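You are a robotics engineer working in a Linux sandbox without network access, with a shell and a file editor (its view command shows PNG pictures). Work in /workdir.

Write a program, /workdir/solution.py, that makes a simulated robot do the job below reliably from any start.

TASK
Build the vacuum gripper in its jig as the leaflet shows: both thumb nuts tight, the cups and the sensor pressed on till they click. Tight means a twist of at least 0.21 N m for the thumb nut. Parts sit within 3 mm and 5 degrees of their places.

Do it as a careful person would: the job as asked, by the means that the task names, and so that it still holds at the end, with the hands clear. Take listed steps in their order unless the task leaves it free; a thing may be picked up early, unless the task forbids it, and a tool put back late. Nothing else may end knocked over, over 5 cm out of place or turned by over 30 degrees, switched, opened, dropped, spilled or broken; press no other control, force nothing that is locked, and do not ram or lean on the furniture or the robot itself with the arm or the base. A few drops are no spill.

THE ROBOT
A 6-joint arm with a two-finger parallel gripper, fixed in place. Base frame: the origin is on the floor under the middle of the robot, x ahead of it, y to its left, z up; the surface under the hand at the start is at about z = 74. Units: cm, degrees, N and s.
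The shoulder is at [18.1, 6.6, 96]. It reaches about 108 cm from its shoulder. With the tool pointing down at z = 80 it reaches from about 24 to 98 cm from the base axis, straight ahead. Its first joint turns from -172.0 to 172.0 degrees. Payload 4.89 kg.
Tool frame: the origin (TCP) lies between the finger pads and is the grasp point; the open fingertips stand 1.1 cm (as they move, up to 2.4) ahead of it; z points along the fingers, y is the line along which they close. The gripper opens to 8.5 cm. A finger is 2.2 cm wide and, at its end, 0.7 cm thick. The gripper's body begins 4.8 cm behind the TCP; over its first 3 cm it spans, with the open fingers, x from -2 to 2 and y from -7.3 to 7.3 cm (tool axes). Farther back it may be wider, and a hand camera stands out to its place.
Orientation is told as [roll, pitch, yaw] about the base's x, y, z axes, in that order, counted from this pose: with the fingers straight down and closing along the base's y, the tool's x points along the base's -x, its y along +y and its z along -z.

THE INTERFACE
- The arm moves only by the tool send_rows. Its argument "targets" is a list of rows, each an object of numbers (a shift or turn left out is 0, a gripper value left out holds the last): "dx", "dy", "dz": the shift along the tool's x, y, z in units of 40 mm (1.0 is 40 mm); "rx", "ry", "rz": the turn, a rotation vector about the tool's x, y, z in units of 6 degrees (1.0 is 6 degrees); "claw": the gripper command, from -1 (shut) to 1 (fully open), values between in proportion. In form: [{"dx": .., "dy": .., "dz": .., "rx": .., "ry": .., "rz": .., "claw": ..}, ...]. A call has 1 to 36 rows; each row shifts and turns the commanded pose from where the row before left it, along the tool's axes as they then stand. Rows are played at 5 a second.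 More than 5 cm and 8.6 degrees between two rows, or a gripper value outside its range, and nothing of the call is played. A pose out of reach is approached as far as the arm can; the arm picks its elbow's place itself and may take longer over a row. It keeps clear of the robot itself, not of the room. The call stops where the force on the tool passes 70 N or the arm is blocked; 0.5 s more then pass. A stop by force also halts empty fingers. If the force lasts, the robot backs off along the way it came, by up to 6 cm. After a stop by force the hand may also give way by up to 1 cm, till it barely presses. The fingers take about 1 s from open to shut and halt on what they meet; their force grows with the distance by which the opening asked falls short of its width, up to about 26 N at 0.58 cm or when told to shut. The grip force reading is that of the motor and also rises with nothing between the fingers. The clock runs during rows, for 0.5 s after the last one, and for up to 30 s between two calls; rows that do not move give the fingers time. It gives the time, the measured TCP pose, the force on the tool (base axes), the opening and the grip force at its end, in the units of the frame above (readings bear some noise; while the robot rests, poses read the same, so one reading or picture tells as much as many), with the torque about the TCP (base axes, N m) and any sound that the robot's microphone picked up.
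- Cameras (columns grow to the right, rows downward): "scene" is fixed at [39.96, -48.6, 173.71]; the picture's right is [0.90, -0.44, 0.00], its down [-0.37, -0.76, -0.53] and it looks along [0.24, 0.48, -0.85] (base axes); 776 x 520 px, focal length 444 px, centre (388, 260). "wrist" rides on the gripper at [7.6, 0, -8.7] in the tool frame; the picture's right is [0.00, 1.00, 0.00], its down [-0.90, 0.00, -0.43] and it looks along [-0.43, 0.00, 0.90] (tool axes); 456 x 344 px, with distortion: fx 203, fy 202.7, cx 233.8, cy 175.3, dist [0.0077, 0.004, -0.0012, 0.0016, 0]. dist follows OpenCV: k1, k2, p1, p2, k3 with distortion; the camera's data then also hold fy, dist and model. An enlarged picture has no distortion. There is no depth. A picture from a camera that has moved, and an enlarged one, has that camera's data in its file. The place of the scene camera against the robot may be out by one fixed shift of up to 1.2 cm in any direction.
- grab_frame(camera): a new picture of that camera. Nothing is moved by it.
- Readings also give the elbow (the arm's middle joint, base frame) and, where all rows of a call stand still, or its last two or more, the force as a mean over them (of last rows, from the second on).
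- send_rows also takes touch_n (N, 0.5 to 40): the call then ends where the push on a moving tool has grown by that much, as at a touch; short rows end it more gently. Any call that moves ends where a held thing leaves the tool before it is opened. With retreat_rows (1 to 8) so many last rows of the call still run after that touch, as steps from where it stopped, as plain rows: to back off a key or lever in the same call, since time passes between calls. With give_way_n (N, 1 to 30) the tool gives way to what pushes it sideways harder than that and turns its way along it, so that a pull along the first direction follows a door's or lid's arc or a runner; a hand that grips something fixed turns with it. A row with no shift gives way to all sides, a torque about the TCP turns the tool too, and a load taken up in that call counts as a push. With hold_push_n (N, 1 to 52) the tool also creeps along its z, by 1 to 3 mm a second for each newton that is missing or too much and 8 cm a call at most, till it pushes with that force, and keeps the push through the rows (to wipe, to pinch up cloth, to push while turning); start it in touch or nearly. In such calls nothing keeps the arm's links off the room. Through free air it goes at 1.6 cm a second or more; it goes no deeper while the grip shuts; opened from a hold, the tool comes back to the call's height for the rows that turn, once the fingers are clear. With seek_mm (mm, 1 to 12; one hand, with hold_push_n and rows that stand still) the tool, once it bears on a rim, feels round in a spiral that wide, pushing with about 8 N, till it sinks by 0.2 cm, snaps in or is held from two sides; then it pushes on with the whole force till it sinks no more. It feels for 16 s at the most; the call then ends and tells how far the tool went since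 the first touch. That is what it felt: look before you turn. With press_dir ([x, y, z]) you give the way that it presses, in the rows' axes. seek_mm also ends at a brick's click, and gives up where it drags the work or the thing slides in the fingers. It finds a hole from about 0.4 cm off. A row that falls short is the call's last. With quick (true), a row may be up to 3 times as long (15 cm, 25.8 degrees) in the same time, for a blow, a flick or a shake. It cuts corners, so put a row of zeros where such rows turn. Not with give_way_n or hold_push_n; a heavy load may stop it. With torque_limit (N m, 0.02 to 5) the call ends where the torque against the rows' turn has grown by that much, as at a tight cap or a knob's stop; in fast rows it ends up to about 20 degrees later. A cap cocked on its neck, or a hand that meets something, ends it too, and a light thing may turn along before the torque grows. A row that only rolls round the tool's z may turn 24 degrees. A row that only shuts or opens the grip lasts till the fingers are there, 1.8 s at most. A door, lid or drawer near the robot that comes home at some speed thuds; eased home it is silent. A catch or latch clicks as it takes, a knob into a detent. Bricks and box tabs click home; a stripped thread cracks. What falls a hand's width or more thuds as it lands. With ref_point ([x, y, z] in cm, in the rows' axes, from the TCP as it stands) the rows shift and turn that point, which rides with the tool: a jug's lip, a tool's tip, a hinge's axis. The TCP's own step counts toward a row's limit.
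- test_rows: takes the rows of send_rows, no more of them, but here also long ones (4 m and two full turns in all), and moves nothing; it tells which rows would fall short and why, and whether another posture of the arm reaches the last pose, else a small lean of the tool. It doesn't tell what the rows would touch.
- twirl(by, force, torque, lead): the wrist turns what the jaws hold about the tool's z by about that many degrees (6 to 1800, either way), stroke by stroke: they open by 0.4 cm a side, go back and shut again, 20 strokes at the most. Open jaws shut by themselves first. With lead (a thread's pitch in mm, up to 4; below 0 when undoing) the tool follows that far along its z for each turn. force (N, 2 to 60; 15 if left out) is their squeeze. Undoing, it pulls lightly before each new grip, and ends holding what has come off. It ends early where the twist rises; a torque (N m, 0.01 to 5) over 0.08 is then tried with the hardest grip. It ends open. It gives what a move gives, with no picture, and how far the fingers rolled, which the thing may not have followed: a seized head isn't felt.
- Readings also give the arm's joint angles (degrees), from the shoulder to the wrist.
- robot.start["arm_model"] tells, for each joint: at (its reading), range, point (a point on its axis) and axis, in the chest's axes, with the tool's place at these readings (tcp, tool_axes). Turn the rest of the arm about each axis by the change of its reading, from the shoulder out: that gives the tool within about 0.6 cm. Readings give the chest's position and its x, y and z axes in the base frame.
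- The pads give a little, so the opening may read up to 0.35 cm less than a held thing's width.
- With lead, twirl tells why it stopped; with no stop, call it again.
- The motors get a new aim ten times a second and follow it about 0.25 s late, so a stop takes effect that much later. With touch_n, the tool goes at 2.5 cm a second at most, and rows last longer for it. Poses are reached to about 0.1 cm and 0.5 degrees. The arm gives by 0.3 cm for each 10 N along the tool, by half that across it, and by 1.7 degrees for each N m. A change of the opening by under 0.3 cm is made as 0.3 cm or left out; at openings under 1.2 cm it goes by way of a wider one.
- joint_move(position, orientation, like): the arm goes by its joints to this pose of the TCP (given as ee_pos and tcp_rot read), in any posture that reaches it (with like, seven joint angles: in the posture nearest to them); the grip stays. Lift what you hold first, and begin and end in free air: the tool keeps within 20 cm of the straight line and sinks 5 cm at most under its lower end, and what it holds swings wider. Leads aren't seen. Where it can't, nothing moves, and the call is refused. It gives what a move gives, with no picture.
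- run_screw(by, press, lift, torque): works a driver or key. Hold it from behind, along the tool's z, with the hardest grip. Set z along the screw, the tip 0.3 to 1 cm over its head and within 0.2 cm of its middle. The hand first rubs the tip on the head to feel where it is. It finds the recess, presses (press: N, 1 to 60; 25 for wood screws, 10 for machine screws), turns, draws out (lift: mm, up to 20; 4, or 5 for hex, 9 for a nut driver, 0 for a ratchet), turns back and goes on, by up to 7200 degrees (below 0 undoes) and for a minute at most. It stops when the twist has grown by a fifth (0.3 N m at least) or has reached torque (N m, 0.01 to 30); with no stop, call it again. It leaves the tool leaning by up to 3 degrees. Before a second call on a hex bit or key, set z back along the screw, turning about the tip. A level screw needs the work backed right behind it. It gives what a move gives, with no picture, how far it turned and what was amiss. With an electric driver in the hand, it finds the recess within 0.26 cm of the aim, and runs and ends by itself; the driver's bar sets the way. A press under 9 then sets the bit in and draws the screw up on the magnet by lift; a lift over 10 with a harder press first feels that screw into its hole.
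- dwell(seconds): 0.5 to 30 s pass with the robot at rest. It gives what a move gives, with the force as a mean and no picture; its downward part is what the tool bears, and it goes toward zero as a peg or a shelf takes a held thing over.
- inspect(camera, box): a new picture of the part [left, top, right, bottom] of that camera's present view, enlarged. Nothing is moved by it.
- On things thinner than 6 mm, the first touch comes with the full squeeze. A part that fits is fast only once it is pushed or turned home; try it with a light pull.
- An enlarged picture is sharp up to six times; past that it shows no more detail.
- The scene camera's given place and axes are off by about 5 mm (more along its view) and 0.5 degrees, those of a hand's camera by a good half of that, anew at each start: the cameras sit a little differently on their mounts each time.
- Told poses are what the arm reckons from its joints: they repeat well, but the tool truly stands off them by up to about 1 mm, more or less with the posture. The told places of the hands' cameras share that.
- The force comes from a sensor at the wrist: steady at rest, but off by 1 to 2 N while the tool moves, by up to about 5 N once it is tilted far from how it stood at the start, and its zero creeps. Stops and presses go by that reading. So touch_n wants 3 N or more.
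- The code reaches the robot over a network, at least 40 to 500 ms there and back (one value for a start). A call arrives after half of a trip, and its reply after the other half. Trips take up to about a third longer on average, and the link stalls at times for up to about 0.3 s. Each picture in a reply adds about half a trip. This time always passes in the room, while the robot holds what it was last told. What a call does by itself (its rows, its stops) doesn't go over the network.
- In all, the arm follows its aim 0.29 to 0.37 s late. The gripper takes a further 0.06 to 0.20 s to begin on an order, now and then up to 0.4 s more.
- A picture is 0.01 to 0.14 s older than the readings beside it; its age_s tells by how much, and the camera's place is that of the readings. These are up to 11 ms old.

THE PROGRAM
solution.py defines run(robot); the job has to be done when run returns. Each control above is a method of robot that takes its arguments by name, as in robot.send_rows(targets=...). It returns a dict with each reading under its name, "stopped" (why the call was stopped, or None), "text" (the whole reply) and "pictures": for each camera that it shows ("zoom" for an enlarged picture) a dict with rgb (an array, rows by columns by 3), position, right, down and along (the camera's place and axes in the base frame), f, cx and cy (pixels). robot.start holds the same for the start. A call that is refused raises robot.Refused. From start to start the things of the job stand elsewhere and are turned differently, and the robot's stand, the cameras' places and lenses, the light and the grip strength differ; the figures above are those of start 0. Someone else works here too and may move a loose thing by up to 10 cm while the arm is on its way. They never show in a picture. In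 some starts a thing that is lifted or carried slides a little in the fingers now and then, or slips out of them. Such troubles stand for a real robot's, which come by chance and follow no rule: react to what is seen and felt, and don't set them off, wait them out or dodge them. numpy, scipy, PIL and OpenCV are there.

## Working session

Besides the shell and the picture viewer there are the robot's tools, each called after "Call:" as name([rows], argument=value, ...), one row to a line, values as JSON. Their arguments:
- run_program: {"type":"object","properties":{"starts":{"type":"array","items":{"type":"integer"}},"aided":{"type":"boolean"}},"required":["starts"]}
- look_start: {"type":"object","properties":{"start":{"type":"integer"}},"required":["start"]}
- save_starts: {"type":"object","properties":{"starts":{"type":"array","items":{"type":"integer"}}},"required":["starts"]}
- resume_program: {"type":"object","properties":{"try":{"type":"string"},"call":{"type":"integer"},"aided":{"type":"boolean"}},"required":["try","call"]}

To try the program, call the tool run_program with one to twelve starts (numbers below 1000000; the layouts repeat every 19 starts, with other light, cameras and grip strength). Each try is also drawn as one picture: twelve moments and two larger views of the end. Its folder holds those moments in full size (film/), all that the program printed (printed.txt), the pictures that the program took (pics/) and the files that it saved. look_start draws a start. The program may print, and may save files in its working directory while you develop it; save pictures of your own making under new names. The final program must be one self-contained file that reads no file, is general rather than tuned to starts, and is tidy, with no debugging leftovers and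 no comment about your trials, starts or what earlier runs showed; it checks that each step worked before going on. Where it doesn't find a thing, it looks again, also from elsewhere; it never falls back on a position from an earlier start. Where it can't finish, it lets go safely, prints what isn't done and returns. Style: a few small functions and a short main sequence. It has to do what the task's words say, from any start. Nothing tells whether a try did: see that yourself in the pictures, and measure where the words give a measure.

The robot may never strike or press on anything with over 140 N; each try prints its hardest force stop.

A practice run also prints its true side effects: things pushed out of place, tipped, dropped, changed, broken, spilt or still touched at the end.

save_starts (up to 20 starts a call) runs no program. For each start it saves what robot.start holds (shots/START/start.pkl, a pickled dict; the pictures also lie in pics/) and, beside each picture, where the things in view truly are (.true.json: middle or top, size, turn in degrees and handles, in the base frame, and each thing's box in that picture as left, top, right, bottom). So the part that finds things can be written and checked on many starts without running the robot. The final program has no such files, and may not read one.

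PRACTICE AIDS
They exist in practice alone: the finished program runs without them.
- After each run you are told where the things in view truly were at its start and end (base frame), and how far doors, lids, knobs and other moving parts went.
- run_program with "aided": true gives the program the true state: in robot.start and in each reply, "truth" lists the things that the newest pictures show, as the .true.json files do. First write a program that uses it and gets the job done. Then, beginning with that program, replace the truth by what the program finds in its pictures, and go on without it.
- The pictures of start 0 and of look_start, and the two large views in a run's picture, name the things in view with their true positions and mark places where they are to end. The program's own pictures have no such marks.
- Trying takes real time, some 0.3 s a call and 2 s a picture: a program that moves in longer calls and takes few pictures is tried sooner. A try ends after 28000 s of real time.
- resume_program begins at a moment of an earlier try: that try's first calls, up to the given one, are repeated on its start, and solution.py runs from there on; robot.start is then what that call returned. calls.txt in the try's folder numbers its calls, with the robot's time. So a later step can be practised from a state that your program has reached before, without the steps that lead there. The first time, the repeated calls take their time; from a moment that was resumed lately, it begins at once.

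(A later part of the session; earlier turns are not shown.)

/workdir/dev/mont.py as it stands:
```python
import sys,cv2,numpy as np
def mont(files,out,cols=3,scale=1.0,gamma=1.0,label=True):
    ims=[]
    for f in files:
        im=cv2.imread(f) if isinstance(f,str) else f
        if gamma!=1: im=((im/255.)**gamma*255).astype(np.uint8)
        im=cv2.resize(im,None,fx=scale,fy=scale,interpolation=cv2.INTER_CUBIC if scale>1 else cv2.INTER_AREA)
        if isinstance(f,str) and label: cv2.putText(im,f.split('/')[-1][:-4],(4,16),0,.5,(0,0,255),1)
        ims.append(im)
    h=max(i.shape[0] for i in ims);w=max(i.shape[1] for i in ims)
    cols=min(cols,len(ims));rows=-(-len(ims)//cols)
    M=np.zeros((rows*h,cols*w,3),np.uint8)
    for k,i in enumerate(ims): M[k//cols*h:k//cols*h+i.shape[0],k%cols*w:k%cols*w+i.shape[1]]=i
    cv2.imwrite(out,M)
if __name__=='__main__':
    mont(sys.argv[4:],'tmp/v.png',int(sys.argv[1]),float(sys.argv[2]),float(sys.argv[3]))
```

```bash
cd /workdir && cut -c1-220 runs/030_start107/log.txt | grep -v -E "fit_propped|< update|> update" | head -120; ls runs/030_start107 | head -80
```

```text
. 0 (81.90 3.59 91.85|0.1 0.1 89.9) F[-0.4 -0.2 -0.6] w2.37 t454.1 
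> recover  t454 r488
 . 1 (81.90 3.59 91.86|0.1 0.1 89.9) F[-0.6 -0.2 -0.7] w3.55 t455.3 
 . 2 (81.94 3.58 92.91|0.1 0.1 89.9) F[ 0.3 -0.2  0.3] w3.55 t456.2 
 . 3 (84.29 3.57 94.81|0.1 -0.2 -0.2) F[ 0.2  0.7 -0.1] w8.51 t459.3 
 update d001 + stem(78.02 7.25 76.71|180.0 85.0 110.8) m1.36 - 
> finish_in_place  stem@12 t459 r495
 > seen_at_seat  stem@12 t459 r495
  . 5 (81.86 10.66 91.95|-0.1 -0.1 -89.6) F[-0.1  0.   0.1] w8.51 t464.3 
  fit sight_stack stack 0.66 d [ 0.02 -0.01  0.  ] [ 0.   0.  -0.1] (81.99 -3.05 73.94|-0.0 -0.0 90.3) d002
  fit seen_at_seat stem 0.24 d [-0.02  0.01 -0.03] [0. 0. 0.] (81.90 8.96 80.51|0.0 -0.0 90.3) d003
  < shows_paint 0.00
  . 7 (81.87 7.23 91.92|0.0 -0.3 89.8) F[-0.6  0.7  0.2] w8.51 t470.2 
  fit sight_stack stack 0.52 d [ 0.08 -0.01  0.  ] [0.  0.  0.4] (82.07 -3.06 73.94|-0.0 -0.0 90.7) d004
  fit seen_at_seat stem 0.17 d [-0.    0.   -0.25] [0. 0. 0.] (81.91 8.95 80.29|0.0 -0.0 90.7) d005
  < shows_paint 0.00
  < shows_paint 0.00
< finish_in_place False
> do  stem@12 t470 r507
 < plan_grasp G(78.07 5.28 78.90|0.0 -0.0 0.0) o5.8 False s-4.31
 > examine  stem(78.02 7.25 76.71|180.0 85.0 110.8) m1.36 0.00 t470 r522
  . 9 (80.76 5.31 88.78|0.0 -0.2 0.1) F[ 0.1  0.8 -0.1] w8.51 t488.1 
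  update d006 + stem(77.72 7.05 76.71|-180.0 85.0 116.6) m1.36 - 
 < examine stem(77.72 7.05 76.71|-180.0 85.0 116.6) m1.36 
 < plan_grasp G(77.73 5.97 78.26|-24.0 -32.6 -1.5) o5.3 False s-5.30
 > take  stem(77.72 7.05 76.71|-180.0 85.0 116.6) m1.36  t488 r551
  < plan_grasp G(77.73 5.97 78.26|-24.0 -32.6 -1.5) o5.3 False s-5.30
  . 11 (76.25 7.32 80.70|-24.1 -32.5 -1.5) F[0.1 0.1 0.1] w5.25 t521.3 
  fit measure stem 0.37 d [-0.04 -0.05 -0.2 ] [ 0.3  0.7 -0.5] (77.79 7.05 76.49|-176.5 85.7 119.6) d007
  fit measure stem 0.84 d [ 0. -0. -0.] [-0. -0. -0.] (78.06 7.08 75.54|11.1 77.6 -57.3) d010
  < plan_grasp G(78.12 5.76 78.17|-20.0 -0.0 0.0) o5.8 False s-5.28
  . 13 (78.06 6.83 81.12|-19.9 -0.1 0.3) F[0.2 0.2 0. ] w5.84 t541.4 
  . 14 (78.14 5.81 78.21|-20.2 0.2 -0.3) F[ 0.1  0.9 -0.2] w5.84 t543.3 
  . 15 (78.11 5.93 78.43|-20.1 -0.1 -0.1) F[1.  1.4 0.7] w0.00 t545.4 ['stopped in row 1: the held thing left the tool']
  . 16 (78.10 5.90 78.38|-20.0 -0.1 0.0) F[-0.2  0.1  0.4] w5.79 t547.5 
 !! take Setback('the fingers missed the stem')
 > recover  t548 r621
  . 17 (78.07 5.91 83.38|-19.9 -0.1 0.0) F[1.4 0.4 0. ] w5.79 t549.2 
  . 18 (78.08 5.91 90.00|-19.9 -0.1 0.0) F[ 0.6  0.6 -0.9] w5.79 t550.9 
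  . 19 (80.54 6.01 94.69|-0.3 -0.1 -0.1) F[0.4 0.4 0. ] w8.48 t553.0 
  update d011 + nut(72.59 -1.43 73.94|-0.0 -0.0 0.0) m1.87 stem(77.80 4.75 77.35|180.0 85.0 106.8) m1.28 - 
 > finish_in_place  stem@12 t553 r629
  > seen_at_seat  stem@12 t553 r629
   . 21 (81.93 10.48 92.01|-0.2 0.0 -89.8) F[ 0.2  0.5 -0.4] w8.48 t560.0 
   fit sight_stack stack 0.70 d [-0.04  0.03  0.  ] [ 0.   0.  -0.2] (82.03 -3.03 73.94|-0.0 -0.0 90.6) d012
   fit seen_at_seat stem 0.20 d [-0.03  0.01 -0.03] [0. 0. 0.] (81.88 8.98 80.51|0.0 -0.0 90.6) d013
   < shows_paint 0.00
   . 23 (81.85 7.34 92.03|0.0 -0.2 90.0) F[0.6 0.2 0.2] w8.48 t566.0 
   fit sight_stack stack 0.48 d [ 0.03 -0.02  0.  ] [0.  0.  0.3] (82.06 -3.04 73.94|-0.0 -0.0 90.8) d014
   fit seen_at_seat stem 0.22 d [-0.01  0.02  0.8 ] [ 0. -0.  0.] (81.88 8.97 81.34|-0.0 -0.0 90.8) d015
   < shows_paint 0.00
   < shows_paint 0.00
 < finish_in_place False
 < plan_grasp G(77.71 2.73 78.93|0.0 -0.0 0.0) o5.8 False s-4.08
 > examine  stem(77.80 4.75 77.35|180.0 85.0 106.8) m1.28 0.00 t566 r653
  . 25 (80.44 2.72 89.34|0.1 -0.1 -0.1) F[ 0.3  0.1 -0.4] w8.48 t583.9 
  update d016 +  - 
  . 27 (79.66 0.63 98.08|0.3 -0.2 -60.1) F[ 0.1  0.9 -0.2] w8.48 t587.3 
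  update d017 + stem(77.93 4.73 77.31|180.0 85.0 106.9) m1.36 - 
 < examine None 
 < plan_grasp G(77.84 2.71 78.90|0.0 -0.0 0.0) o5.8 False s-4.13
 > examine  stem(77.93 4.73 77.31|180.0 85.0 106.9) m1.36 -0.00 t587 r682
  . 29 (80.54 2.74 89.40|-0.2 0.2 0.3) F[0.5 0.6 0. ] w8.48 t607.1 
  update d018 +  - 
  . 31 (79.72 4.81 98.00|-0.0 -0.0 59.9) F[0.4 1.1 0.2] w8.48 t610.3 
  update d019 + stem(77.92 4.58 77.41|180.0 85.0 105.7) m1.28 - 
 < examine None 
 < plan_grasp G(77.79 2.55 79.00|0.0 -0.0 0.0) o5.7 False s-3.99
 > examine  stem(77.92 4.58 77.41|180.0 85.0 105.7) m1.28 -0.00 t610 r709
  . 33 (80.51 2.52 89.54|0.1 0.3 -0.0) F[-0.1 -0.1 -0.7] w8.48 t627.5 
  update d020 + stem(77.73 4.81 77.35|180.0 85.0 110.0) m1.32 - 
 < examine stem(77.73 4.81 77.35|180.0 85.0 110.0) m1.32 
 < plan_grasp G(77.75 2.83 78.93|0.0 -0.0 0.0) o5.8 False s-4.24
 > take  stem(77.73 4.81 77.35|180.0 85.0 110.0) m1.32  t628 r737
  < plan_grasp G(77.75 2.83 78.93|0.0 -0.0 0.0) o5.8 False s-4.24
  . 35 (77.72 2.90 82.13|0.1 -0.3 -0.1) F[0.5 0.6 0.6] w5.79 t659.3 
  fit measure stem 0.69 d [-0.08 -0.09 -0.41] [-0.4 14.4 -0.6] (77.86 4.75 76.41|2.7 80.6 -67.8) d021
  fit measure stem 0.86 d [-0. -0. -0.] [-0.  0. -0.] (78.03 4.68 76.17|13.4 72.9 -60.7) d024
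  < plan_grasp G(77.86 2.72 78.91|0.0 -0.0 0.0) o5.8 False s-4.35
  . 37 (77.89 2.71 82.03|-0.3 0.1 -0.1) F[0.3 0.3 0.3] w5.79 t680.7 
  . 38 (77.83 2.73 78.95|0.5 -0.0 -0.1) F[-0.4  0.   0. ] w5.79 t682.6 
  . 39 (77.81 2.77 78.99|0.4 -0.2 -0.1) F[-0.9  0.6 -0.2] w0.00 t684.5 ['stopped in row 1: the held thing left the tool']
  . 40 (77.80 2.79 78.99|0.3 -0.2 -0.0) F[-0.5  0.  -0.3] w5.79 t686.1 
 !! take Setback('the fingers missed the stem')
 > recover  t686 r820
  . 41 (77.78 2.82 84.00|0.3 -0.2 -0.0) F[ 0.3  0.9 -0.9] w5.79 t687.9 
  . 42 (77.78 2.81 89.89|0.3 -0.2 -0.0) F[-0.2 -0.2 -0.6] w5.79 t689.5 
  . 43 (80.20 2.82 94.82|-0.1 0.1 0.0) F[ 0.8  0.3 -1.2] w8.51 t690.5 
  update d025 + stem(78.80 7.25 77.21|-180.0 85.0 101.1) m1.26 - 
 > finish_in_place  stem@12 t690 r828
  > seen_at_seat  stem@12 t690 r828
   . 45 (81.99 7.24 91.94|0.1 -0.2 89.9) F[-0.4  0.3 -0.5] w8.51 t696.4 
   fit sight_stack stack 0.53 d [ 0.03 -0.01  0.  ] [0. 0. 0.] (82.09 -3.06 73.94|-0.0 -0.0 90.8) d026
   fit seen_at_seat stem 0.22 d [-0.01 -0.04 -0.19] [ 0. -0. -0.] (81.91 8.91 80.35|-0.0 -0.0 90.8) d027
   < shows_paint 0.00
   . 47 (81.84 10.65 91.99|0.3 -0.1 -90.1) F[ 0.1  0.3 -0.4] w8.51 t702.3 
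   fit sight_stack stack 0.70 d [-0.07  0.03  0.  ] [ 0.   0.  -0.3] (82.02 -3.03 73.94|-0.0 -0.0 90.5) d028
   fit seen_at_seat stem 0.18 d [-0.01 -0.01 -0.27] [ 0. -0. -0.] (81.91 8.95 80.26|-0.0 -0.0 90.5) d029
   < shows_paint 0.00
   < shows_paint 0.00
 < finish_in_place False
 < plan_grasp G(77.94 5.18 78.45|0.0 -20.0 0.0) o5.1 False s-4.71
 > examine  stem(78.80 7.25 77.21|-180.0 85.0 101.1) m1.26 0.00 t702 r857
  . 49 (81.36 5.12 89.21|0.2 0.1 0.4) F[0.6 0.4 0.1] w8.51 t722.5 
  update d030 +  - 
  . 51 (80.34 3.16 97.95|0.1 -0.2 -60.3) F[-0.1  0.9 -0.4] w8.51 t725.4 
  update d031 + stem(79.33 7.23 76.71|180.0 85.0 92.3) m1.29 - 
 < examine None 
 < plan_grasp G(78.16 5.13 78.62|0.0 -20.0 0.0) o5.0 False s-4.38
 > examine  stem(79.33 7.23 76.71|180.0 85.0 92.3) m1.29 0.00 t725 r894
  . 53 (81.40 5.09 88.71|-0.2 0.2 0.4) F[-0.2  0.3  0.3] w8.51 t744.1 
  update d032 +  - 
  . 55 (80.61 3.04 97.44|0.1 0.2 -60.5) F[0.9 0.2 0.9] w8.51 t746.9 
  update d033 + stem(79.32 7.27 76.71|180.0 85.0 92.5) m1.29 - 
 < examine None 
 < plan_grasp G(78.15 5.17 78.61|0.0 -20.0 0.0) o5.0 False s-4.35
 > examine  stem(79.32 7.27 76.71|180.0 85.0 92.5) m1.29 0.00 t747 r930
  . 57 (81.53 5.20 88.85|-0.1 0.2 0.1) F[-0.3  0.6  0. ] w8.51 t765.1 
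  update d034 +  - 
  . 59 (80.54 3.10 97.36|0.1 -0.2 -59.8) F[ 0.7  0.8 -0.6] w8.51 t767.8 
calls.txt
d001_update.jpg
d002_sight_stack_stack.jpg
d003_seen_at_seat_stem.jpg
d004_sight_stack_stack.jpg
d005_seen_at_seat_stem.jpg
d006_update.jpg
d007_measure_stem.jpg
d008_fit_propped_stem.jpg
d009_fit_propped_stem.jpg
d010_measure_stem.jpg
d011_update.jpg
d012_sight_stack_stack.jpg
d013_seen_at_seat_stem.jpg
d014_sight_stack_stack.jpg
d015_seen_at_seat_stem.jpg
d016_update.jpg
d017_update.jpg
d018_update.jpg
d019_update.jpg
d020_update.jpg
d021_measure_stem.jpg
d022_fit_propped_stem.jpg
d023_fit_propped_stem.jpg
d024_measure_stem.jpg
d025_update.jpg
d026_sight_stack_stack.jpg
d027_seen_at_seat_stem.jpg
d028_sight_stack_stack.jpg
d029_seen_at_seat_stem.jpg
d030_update.jpg
d031_update.jpg
d032_update.jpg
d033_update.jpg
d034_update.jpg
d035_update.jpg
d036_update.jpg
d037_update.jpg
d038_update.jpg
d039_update.jpg
d040_update.jpg
d041_update.jpg
d042_update.jpg
d043_update.jpg
d044_update.jpg
d045_update.jpg
d046_update.jpg
d047_update.jpg
d048_update.jpg
d049_update.jpg
d050_update.jpg
d051_update.jpg
d052_update.jpg
d053_update.jpg
d054_update.jpg
d055_update.jpg
d056_update.jpg
d057_update.jpg
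d058_update.jpg
d059_update.jpg
film
film.png
log.txt
pics
printed.txt
solution.py
state10.pkl
```

```bash
cd /workdir && R=runs/030_start107; python3 dev/mont.py 3 1.0 0.8 $R/d001_update.jpg $R/d006_update.jpg $R/d010_measure_stem.jpg $R/d011_update.jpg $R/d016_update.jpg $R/d024_measure_stem.jpg $R/d025_update.jpg $R/d030_update.jpg $R/d031_update.jpg
```

```text
(no output)
```

View /workdir/tmp/v.png

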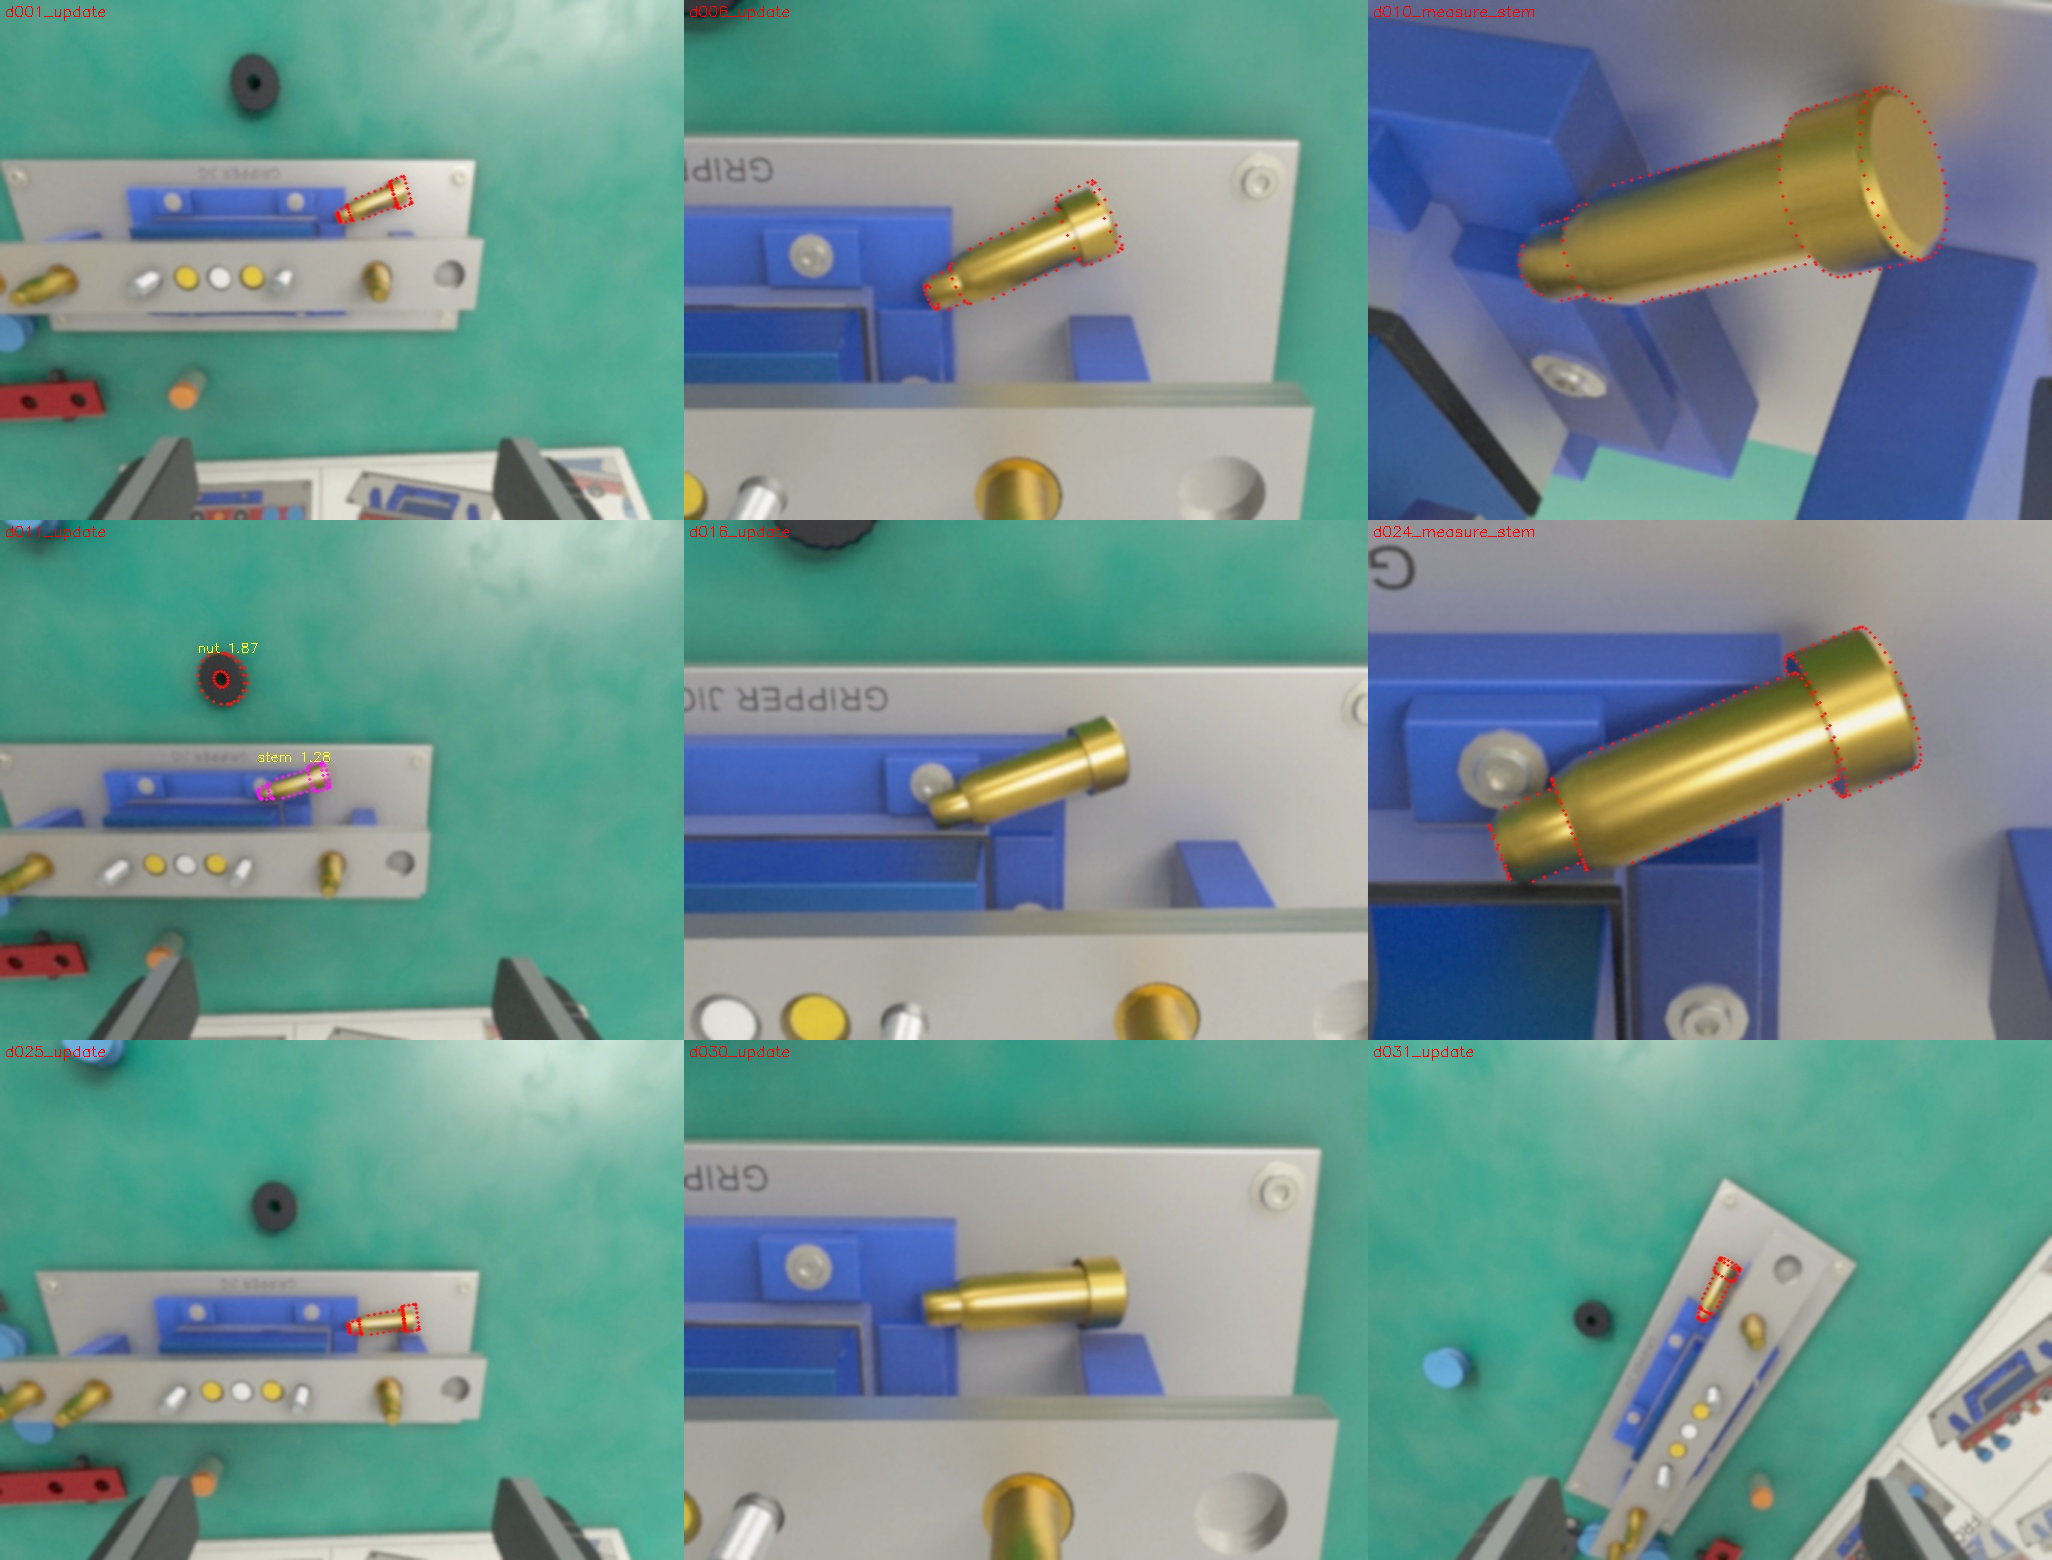

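```bash
cd /workdir && cat tmp/t_cov.py; cat dev/rl.py; cat dev/p3_find.py
```

```text
exec(open('tmp/t_nut.py').read().split("if __name__")[0])
import time,os
def samples(kind,done,n,seed=0):
    f='tmp/cov_%s_%d_%d.pkl'%(kind,done,n)
    t=table('029_start107',10);t.done=done;t.loose=[]
    if os.path.exists(f): return t,pickle.load(open(f,'rb'))
    rng=np.random.default_rng(seed);out=[];solids=[x for x in t.fixed if x.kind not in('leaflet','racks','rests')]
    while len(out)<n:
        x,y,yaw=rng.uniform(-14,14),rng.choice([-1,1])*rng.uniform(1.2,5.5),rng.uniform(0,360);best=None
        flat=kind in('nut','cup') and rng.random()<.6
        for pitch in range(-40,41,8):
            p=resting(kind,turn(z=yaw)@turn(y=(0 if flat else 90)+pitch),apply(t.jig.pose,[x,y,0]))
            for k in range(32):
                if clearance(p,solids,.1)>-.02: break
                p.pose=shift(z=.1)@p.pose
            else: continue
            if best is None or p.middle[2]<best.middle[2]-.01: best=p
        if best: out.append(best.pose)
    pickle.dump(out,open(f,'wb'));return t,out
def cover(kind,done,n=40,show=False):
    t,P=samples(kind,done,n);bad=[];t0=time.time();sc=[]
    for i,pose in enumerate(P):
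        p=Thing(kind,pose);g=t.plan_grasp(p)
        if not g: bad.append((i,apply(inv(t.jig.pose),p.middle).round(1).tolist(),int(wrap(heading(inv(t.jig.pose)@pose@turn(y=-90)))),int(tilt(pose))))
        else: sc.append(g.score)
    print(kind,done,'no grasp %d/%d'%(len(bad),n),'%.1f s each'%((time.time()-t0)/n),'median score %.2f'%np.median(sc),flush=True)
    if show: [print('  ',b) for b in bad]
CASES=(('stem',9),('ejector',4),('nut',12),('cup',16),('sensor',18))
if __name__=='__main__':
    for k,d in [CASES[int(a)] for a in sys.argv[1:]]: cover(k,d,show=True)
"""offline access to a run: Run(dir).view(call) etc."""
import re,json,sys,os,pickle,glob,numpy as np
exec(''.join(open(f).read() for f in sorted(glob.glob('/workdir/dev/p[1-9]_*.py'))))
np.set_printoptions(precision=2,suppress=True,linewidth=200)
def ps(T): return '(%.2f %.2f %.2f|%.1f %.1f %.1f)'%(*T[:3,3],*Rotation.from_matrix(T[:3,:3]).as_euler('xyz',degrees=True))
import warnings;warnings.simplefilter('ignore')
class Run:
    def __init__(s,name):
        s.d=d='/workdir/runs/%s/'%name;s.R={};s.W={};s.lines=open(d+'log.txt').read().split('\n');s.D={};last=0
        for l in s.lines:
            m=re.match(r'\s*\. (\d+) \((\S+) (\S+) (\S+)\|(\S+) (\S+) (\S+)\).* w([\d.]+) t',l)
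            if m:
                v=list(map(float,m.groups()[1:]));last=int(m[1]);s.R[last]=shift(*v[:3])@turn(z=v[5])@turn(y=v[4])@turn(x=v[3])@DOWN;s.W[last]=v[6]
            for k in re.findall(r' d(\d\d\d)\b',l): s.D[int(k)]=last+1
        s.P=dict(zip([int(l.split()[0]) for l in open(d+'calls.txt') if 'inspect' in l],sorted(glob.glob(d+'pics/*_zoom.json'),key=lambda f:int(os.path.basename(f).split('_')[0]))))
        s.st=s.state(0);s.mount,s.corr,s.level=s.st['mount'],s.st['corr'],s.st['level']
    def state(s,k):
        st=pickle.load(open(s.d+'state%02d.pkl'%k,'rb'))
        for n in('fixtures','built','loose'):
            L=[]
            for kind,pose,merit in st.get(n,()): t=Thing(kind,pose);t.merit=merit;L.append(t)
            st[n]=L
        return st
    def pic(s,n):
        j=json.load(open(s.P[n]));j['rgb']=cv2.imread(s.P[n][:-4]+'png')[:,:,::-1];return j
    def view(s,n,reading=True,corr=None):
        k=max(k for k in s.R if k<n);j=s.pic(n)
        return View(j,s.R[k]@s.mount if reading else camera_pose(j),s.corr if corr is None else corr,hand_at(s.R[k],s.W[k]))
def draw(view,things,scale=1.5):
    im=cv2.resize(((view.image[:,:,::-1].clip(0,255)/255.)**.8*255).astype(np.uint8),None,fx=scale,fy=scale,interpolation=cv2.INTER_CUBIC)
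    for k,(t,o) in enumerate(things):
        U=view.outline(t,o)[1]
        for u in U: cv2.circle(im,tuple(np.round(((u+.5)*scale-.5)*8).astype(int).tolist()),8,[(0,0,255),(255,0,255),(0,255,255)][k%3],-1,cv2.LINE_AA,3)
    return im


# ---------------------------------------------------------------- finding things in pictures

# Each paint's ranges of log(red / green), log(blue / green) and log(green / the table's green).
PAINTS = dict(table=(-9, -.33, -.42, -.02, -9, 9), violet=(-.42, .3, .5, 9, -9, 9), navy=(-9, -.42, .35, 9, -9, 9),
              sky=(-1.2, -.28, .1, .55, -.9, 9), grey=(-.3, .25, -.25, .25, -.55, 9), red=(.6, 9, -.45, .6, -9, 9),
              black=(-.45, .3, -.3, .3, -9, -.35), orange=(.38, 1.3, -9, -.4, -9, 9),
              yellow=(-.2, .35, -9, -.5, -9, 9), brass=(-9, .4, -9, -.45, -9, 9))
PAINT_OF = dict(keeper='red', manifold='navy', beam='grey', flange='grey', gasket='black', sensor='orange',
                cup='sky', stem='brass', ejector='yellow', filter='grey', nut='black')
# For each fixture and part that is built in, the parts that cannot be told from it by their paint.
LOOKS_LIKE = dict(jig='flange filter beam', nest='manifold filter', racks='gasket filter nut', rests='filter nut',
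                  flange='filter beam nut', studs='filter beam sensor', gasket='nut', manifold='cup',
                  ejector='filter stem', filter='beam', stem='sensor')
UNKNOWN = .4


def paints(view):
    """A mask for each paint."""
    logs = np.log(view.image.clip(0) + 3)
    red, blue, light = logs[..., 0] - logs[..., 1], logs[..., 2] - logs[..., 1], logs[..., 1]
    green = (red < -.4) & (blue > -.5) & (blue < .05)
    if green.any():
        blue, light = blue - np.median(blue[green]) - .2, light - np.median(light[green])
    masks = {name: (red > a) & (red < b) & (blue > c) & (blue < d) & (light > e) & (light < f)
             for name, (a, b, c, d, e, f) in PAINTS.items()}
    masks['mirror'] = masks['table'] & (light < -.6)
    return masks


def paint_mask(masks, kind):
    """Where a part of the kind may show: the sensor has a steel body, and a nut's gloss mirrors the table."""
    return masks[PAINT_OF[kind]] | masks[dict(sensor='grey', nut='mirror').get(kind, PAINT_OF[kind])]


def blobs(mask, least):
    """The patches of at least so many pixels, the largest first, each as its pixels."""
    count, labels, stats, _ = cv2.connectedComponentsWithStats(mask.astype(np.uint8))
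    order = sorted(range(1, count), key=lambda i: -stats[i, cv2.CC_STAT_AREA])
    return [np.argwhere(labels == i)[:, ::-1] for i in order if stats[i, cv2.CC_STAT_AREA] >= least]


def match(view, mask, guesses, span, shown=None):
    """Slides each guess by up to span to where it, or its piece that is shown, covers the mask best; the best first."""
    middle, size = guesses[0].middle, guesses[0].shape.size
    scale = np.clip(14 / size[1], 2.5, 9)
    slide = int(span * scale) + 1
    half = int((.6 * norm(size) + size[2] / 2 + .5) * scale) + slide
    above = Camera(shift(*view.eye) @ turn(x=180), scale * (view.eye[2] - middle[2]), 0, (2 * half + 1,) * 2)
    above.centre = half - above.project(middle)
    pixels = view.project(above.on_level(np.dstack(np.indices(above.size)[::-1]), middle[2])).astype(np.float32)
    plan = cv2.remap(mask.astype(np.float32), pixels[..., 0], pixels[..., 1], cv2.INTER_LINEAR, borderValue=UNKNOWN)
    for guess in guesses:
        shadow = above.silhouette([Thing(shown or guess.kind, guess.pose)])
        inside = shadow[slide:-slide, slide:-slide].astype(np.float32)
        border = cv2.dilate(inside, np.ones((5, 5))) - inside
        scores = cv2.matchTemplate(plan, inside / (inside.sum() + 1) - border / (border.sum() + 1), cv2.TM_CCORR)
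        _, guess.merit, _, (column, row) = cv2.minMaxLoc(scores)
        guess.pose = shift((column - slide) / scale, (slide - row) / scale) @ guess.pose
    return sorted(guesses, key=lambda guess: -guess.merit)


def postures(kind):
    """The ways that a part may rest: for each a list of its turns, and how much less likely it is than upright."""
    if is_round(kind):
        lying = [turn(z=yaw) @ turn(y=dict(stem=95, cup=88).get(kind, 90)) for yaw in range(0, 360, 15)]
        return [([np.eye(4)], 0), (lying, .1)] + [([turn(x=180)], .08)] * (kind in ('cup', 'nut', 'sensor'))
    rolls = (0, -33, 33, 90) if kind == 'keeper' else (0,)
    step = 3 if is_long(kind) else 5
    return [([turn(z=yaw) @ turn(x=roll) for yaw in range(0, 180, step)], .1 * bool(roll)) for roll in rolls]


def lift_onto(view, thing, solids):
    """Slides the thing up its line of sight till it is no longer sunk in what stands there."""
    ray = view.eye - thing.middle
    if clearance(thing, solids, .1) < -min(thing.shape.size[2] / 8, .2):
        while clearance(thing, solids, .1) < -.02:
            thing.pose = shift(*(ray * .1 / ray[2])) @ thing.pose


def level_seen(view, pixel, level, solids):
    """The height at which the pixel's line of sight first meets one of the solids, or else the table."""
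    points = line(view.eye, view.on_level(pixel, level), .1)
    met = np.any([thing.distance(points) < 0 for thing in solids], axis=0)
    return points[met, 2].max(initial=level)


def fit_propped(views, part, level, others):
    """Tries whether a part that fits badly lies aslant or on something; returns by how much it then fits better."""
    sight, before = views[0].eye - part.middle, support(views, part, others)
    angles = (0,) if is_round(part.kind) else (0, -15, 15, -35, 35)
    tilts = {(0, 0, 0, *part.pose[:3, axis] * angle * (1, .6)[axis]) for axis in (0, 1) for angle in angles}
    lifts = shifts(sight / sight[2], np.arange(level - part.wires[:, 2].min(), 7, 1.2 if is_round(part.kind) else 2))
    guess, spread = copy.copy(part), [.5, .5, 1, 10, 10, 5]
    if before < .75 and sum(len(view.outline(part, others)[0]) for view in views) > 40:
        fit_again(views, guess, [lift + turned for lift in lifts for turned in tilts], spread, others, .5)
        after = fit(views, guess, spread, others)
        if after > max(.6, before + .12) and guess.wires[:, 2].min() > level - .5:
            part.pose = guess.pose
            return after - before
    return 0


def covers(view, part, pixels):
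    """Which of the pixels the part accounts for."""
    return view.silhouette([part], int(.25 * view.scale(part)) + 1)[pixels[:, 1], pixels[:, 0]]


def identify(view, mask, kind, pixels, level, fixed):
    """The part of this kind that explains a patch best."""
    size, solids = SHAPES[kind].size, [thing for thing in fixed if thing.kind != 'leaflet']
    top = level_seen(view, pixels.mean(0), level, solids)
    best = Thing(kind, np.eye(4))
    levels = [level] + [z for z in (top, top + 5)[:2 - is_round(kind)] if top > level + 1.5 and z < view.eye[2] - 10]
    pieces = (kind, 'sensor_cap') if kind == 'sensor' and top > level else (kind,)
    for z, (turns, doubt), shown in itertools.product(levels, postures(kind), pieces):
        patch = view.on_level(pixels, z + min(size) / 2)
        spot, span = np.r_[patch.mean(0)[:2], z], np.clip(np.ptp(patch, axis=0).max() / 2, size[0] / 3 + 1.5, 11)
        parts = match(view, mask, [resting(kind, rotation, spot) for rotation in turns], span, shown)
        for part in parts[:6 if is_round(kind) else 1]:
            if part.merit > max(.4, best.merit - 1 + doubt):
                lift_onto(view, part, solids)
                part.merit += fit([view], part, [.3, .3, .01, .01, .01, 6], fixed, .4) - doubt
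                part.merit -= .3 * (1 - covers(view, part, pixels).mean())
                best = max(best, part, key=lambda part: part.merit)
    if best.merit > .6 and not is_round(kind):
        best.merit += fit_propped([view], best, level, fixed)
    return best


def camouflage(view, kind, fixed, grow, beyond):
    """Where a part of the kind could not be told from the hand or from what is fixed there, the jig first."""
    studs = [Thing('studs', thing.pose) for thing in fixed if thing.kind == 'flange']
    for thing in (fixed[0], Thing('nest', fixed[0].pose), *fixed[1:], *studs, view.hand):
        alike = thing.kind in (kind, 'leaflet', 'hand') or kind in LOOKS_LIKE.get(thing.kind, '')
        beyond = beyond | view.silhouette([thing], grow) if alike else beyond & ~view.silhouette([thing])
    return beyond


def detect(view, level, fixed, kinds):
    """What may be loose parts of these kinds in a picture; level is the table's height, fixed all else on it."""
    masks, scale = paints(view), view.f / (view.eye[2] - level)
    grow, table = int(.25 * scale) + 1, np.zeros(view.size[::-1], np.uint8)
    patches = blobs(masks['table'], 1000)
    if patches:
        cv2.fillConvexPoly(table, cv2.convexHull(np.vstack(patches).astype(np.int32)), 1)
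    found = []
    for kind in filter(kinds.__contains__, PAINT_OF):
        unknown = camouflage(view, kind, fixed, grow, table == 0)
        unknown |= view.silhouette([part for part in found if part.kind != 'stem'], grow)
        mask = np.where(unknown, UNKNOWN, masks[PAINT_OF[kind]] | paint_mask(masks, kind) & ~view.silhouette(fixed))
        least = (.12 if kind in ('sensor', 'nut') else .25) * min(SHAPES[kind].size[:2].prod(), 30) * scale ** 2
        for pixels in blobs(masks[PAINT_OF[kind]] & ~unknown, least):
            while len(pixels) > least:
                part = identify(view, mask, kind, pixels, level, fixed)
                left = pixels[~covers(view, part, pixels)]
                if part.merit < 1.05 or len(pixels) - len(left) < least:
                    break
                part.merit += min(scale, 25) / 100
                found.append(part)
                pixels, mask[view.silhouette([part], grow)] = left, UNKNOWN
    return found


def are_rivals(part, other):
    """Whether two findings fill the same space. A flat part may well lie on a round one."""
    if is_round(part.kind) != is_round(other.kind) and min(part.merit, other.merit) > 1.5:
        return False
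    same_place = other.distance(part.middle) < .4 or norm(other.middle - part.middle) < 1
    return same_place or clearance(part, [other], .1) < -.1


def merge(known, found):
    """Of rival findings, keeps the best seen."""
    kept = []
    for part in sorted(known + found, key=lambda part: -part.merit):
        if not any(are_rivals(part, other) for other in kept):
            kept.append(part)
    return kept


def is_gone(view, part):
    """Whether the picture shows bare table where the part was."""
    if not view.inside(view.project(part.middle)):
        return False
    shadow, masks = view.silhouette([part]), paints(view)
    paint = masks[PAINT_OF[part.kind]][view.silhouette([part], int(.3 * view.scale(part)) + 1)]
    return (masks['table'] & ~masks['mirror'])[shadow].mean() > .55 and paint.sum() < .3 * shadow.sum()


def shows_paint(view, part, others):
    """How well the part's paint fills its top and sides in the picture."""
    sides = [at_levels(rim(solid, .3), line(*solid[2:4], .2)) for solid in part.shape.solids]
    points = apply(part.pose, np.vstack(sides))
    points = points + (part.middle - points) * .12
    points = points[view.inside(view.project(points))]
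    points = points[~view.hidden(points, [view.hand, *others], 0)]
    columns, rows = view.project(points).astype(int).T
    return paint_mask(paints(view), part.kind)[rows, columns].sum() / (len(points) + 1)


def is_upside_down(view, cartridge):
    """A cartridge's two dark O-rings lie near its foot."""
    eye = apply(inv(cartridge.pose), view.eye)
    angles = np.arctan2(eye[1], eye[0]) + np.linspace(-.7, .7, 9)
    levels = np.arange(.3, 1.45, .04)
    dips = []
    for z in (levels, 3.1 - levels):
        points = apply(cartridge.pose, at_levels(.6 * np.c_[np.cos(angles), np.sin(angles)], z))
        green = np.median(view.colours(view.project(points).reshape(len(z), -1, 2))[..., 1], axis=1)
        dips.append(1 - green.min() / np.median(green))
    return dips[1] > max(.25, 2 * dips[0])


def find_jig(view, level):
    masks = paints(view)
    for pixels in blobs(cv2.morphologyEx(masks['violet'].astype(np.uint8), cv2.MORPH_CLOSE, np.ones((3, 3))), 300)[:3]:
        spot = view.on_level(pixels.mean(0), level + 2) - [0, 0, 2]
        jig = match(view, ~masks['table'], [resting('jig', turn(z=yaw), spot) for yaw in range(45, 136, 3)], 3)[0]
        if fit([view], jig, [1, 1, .01, .01, .01, 3], reach=.5) > .6:
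            return jig


def offsets_alone(view, jig, others):
    """How far the jig's edge points are off in one view, found by fitting the whole jig to that view alone."""
    nest = match(view, paints(view)['violet'], [Thing('nest', jig.pose)], 3)[0]
    alone = Thing('jig', nest.pose)
    fit([view], alone, [1, 1, .8, .01, .01, 2], others, .6)
    motion = np.r_[alone.middle - jig.middle, rotvec(alone.pose @ inv(jig.pose))]
    return edge_equations(view, jig, others, .1)[0] @ motion


def fit_camera(views, jig, others, correction):
    """Fits the jig's pose and the camera's true seat on its mount to several views; returns the correction."""
    spread, moved = np.array([3, 3, 1, .001, .001, 10, .3, .3, .3, .5, .5, .5]), np.zeros(12)
    for span in (1, *np.geomspace(.4, .05, 9)):
        own, camera, offsets, weights = all_equations(views, jig, others, span)
        if not moved.any():
            offsets = np.concatenate([offsets_alone(view, jig, others) for view in views])
        step = solve(np.c_[own, camera], offsets, weights, span / 4, moved, spread)
        nudge(jig, step[:6])
        correction = correction @ shift(*step[6:9]) @ turn(*step[9:])
        moved += step
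        for view in views:
            view.pose = view.told @ correction
    return correction


def find_leaflet(views, jig):
    """The leaflet leans back behind the jig; its outline is sought against the table, without its print."""
    blanks = [copy.copy(view) for view in views]
    for view in blanks:
        view.image = cv2.GaussianBlur(np.dstack([paints(view)['table'].astype(np.float32) * 50] * 3), (0, 0), 1)
    guesses = [Thing('leaflet', jig.pose @ shift(x, y) @ turn(z=-90) @ turn(y=-61))
               for x in (-10, -5, 0, 5, 10) for y in (-16, -21)]
    return max(guesses, key=lambda guess: fit(blanks, guess, [4, 4, .01, .01, .01, 8], reach=4))
```

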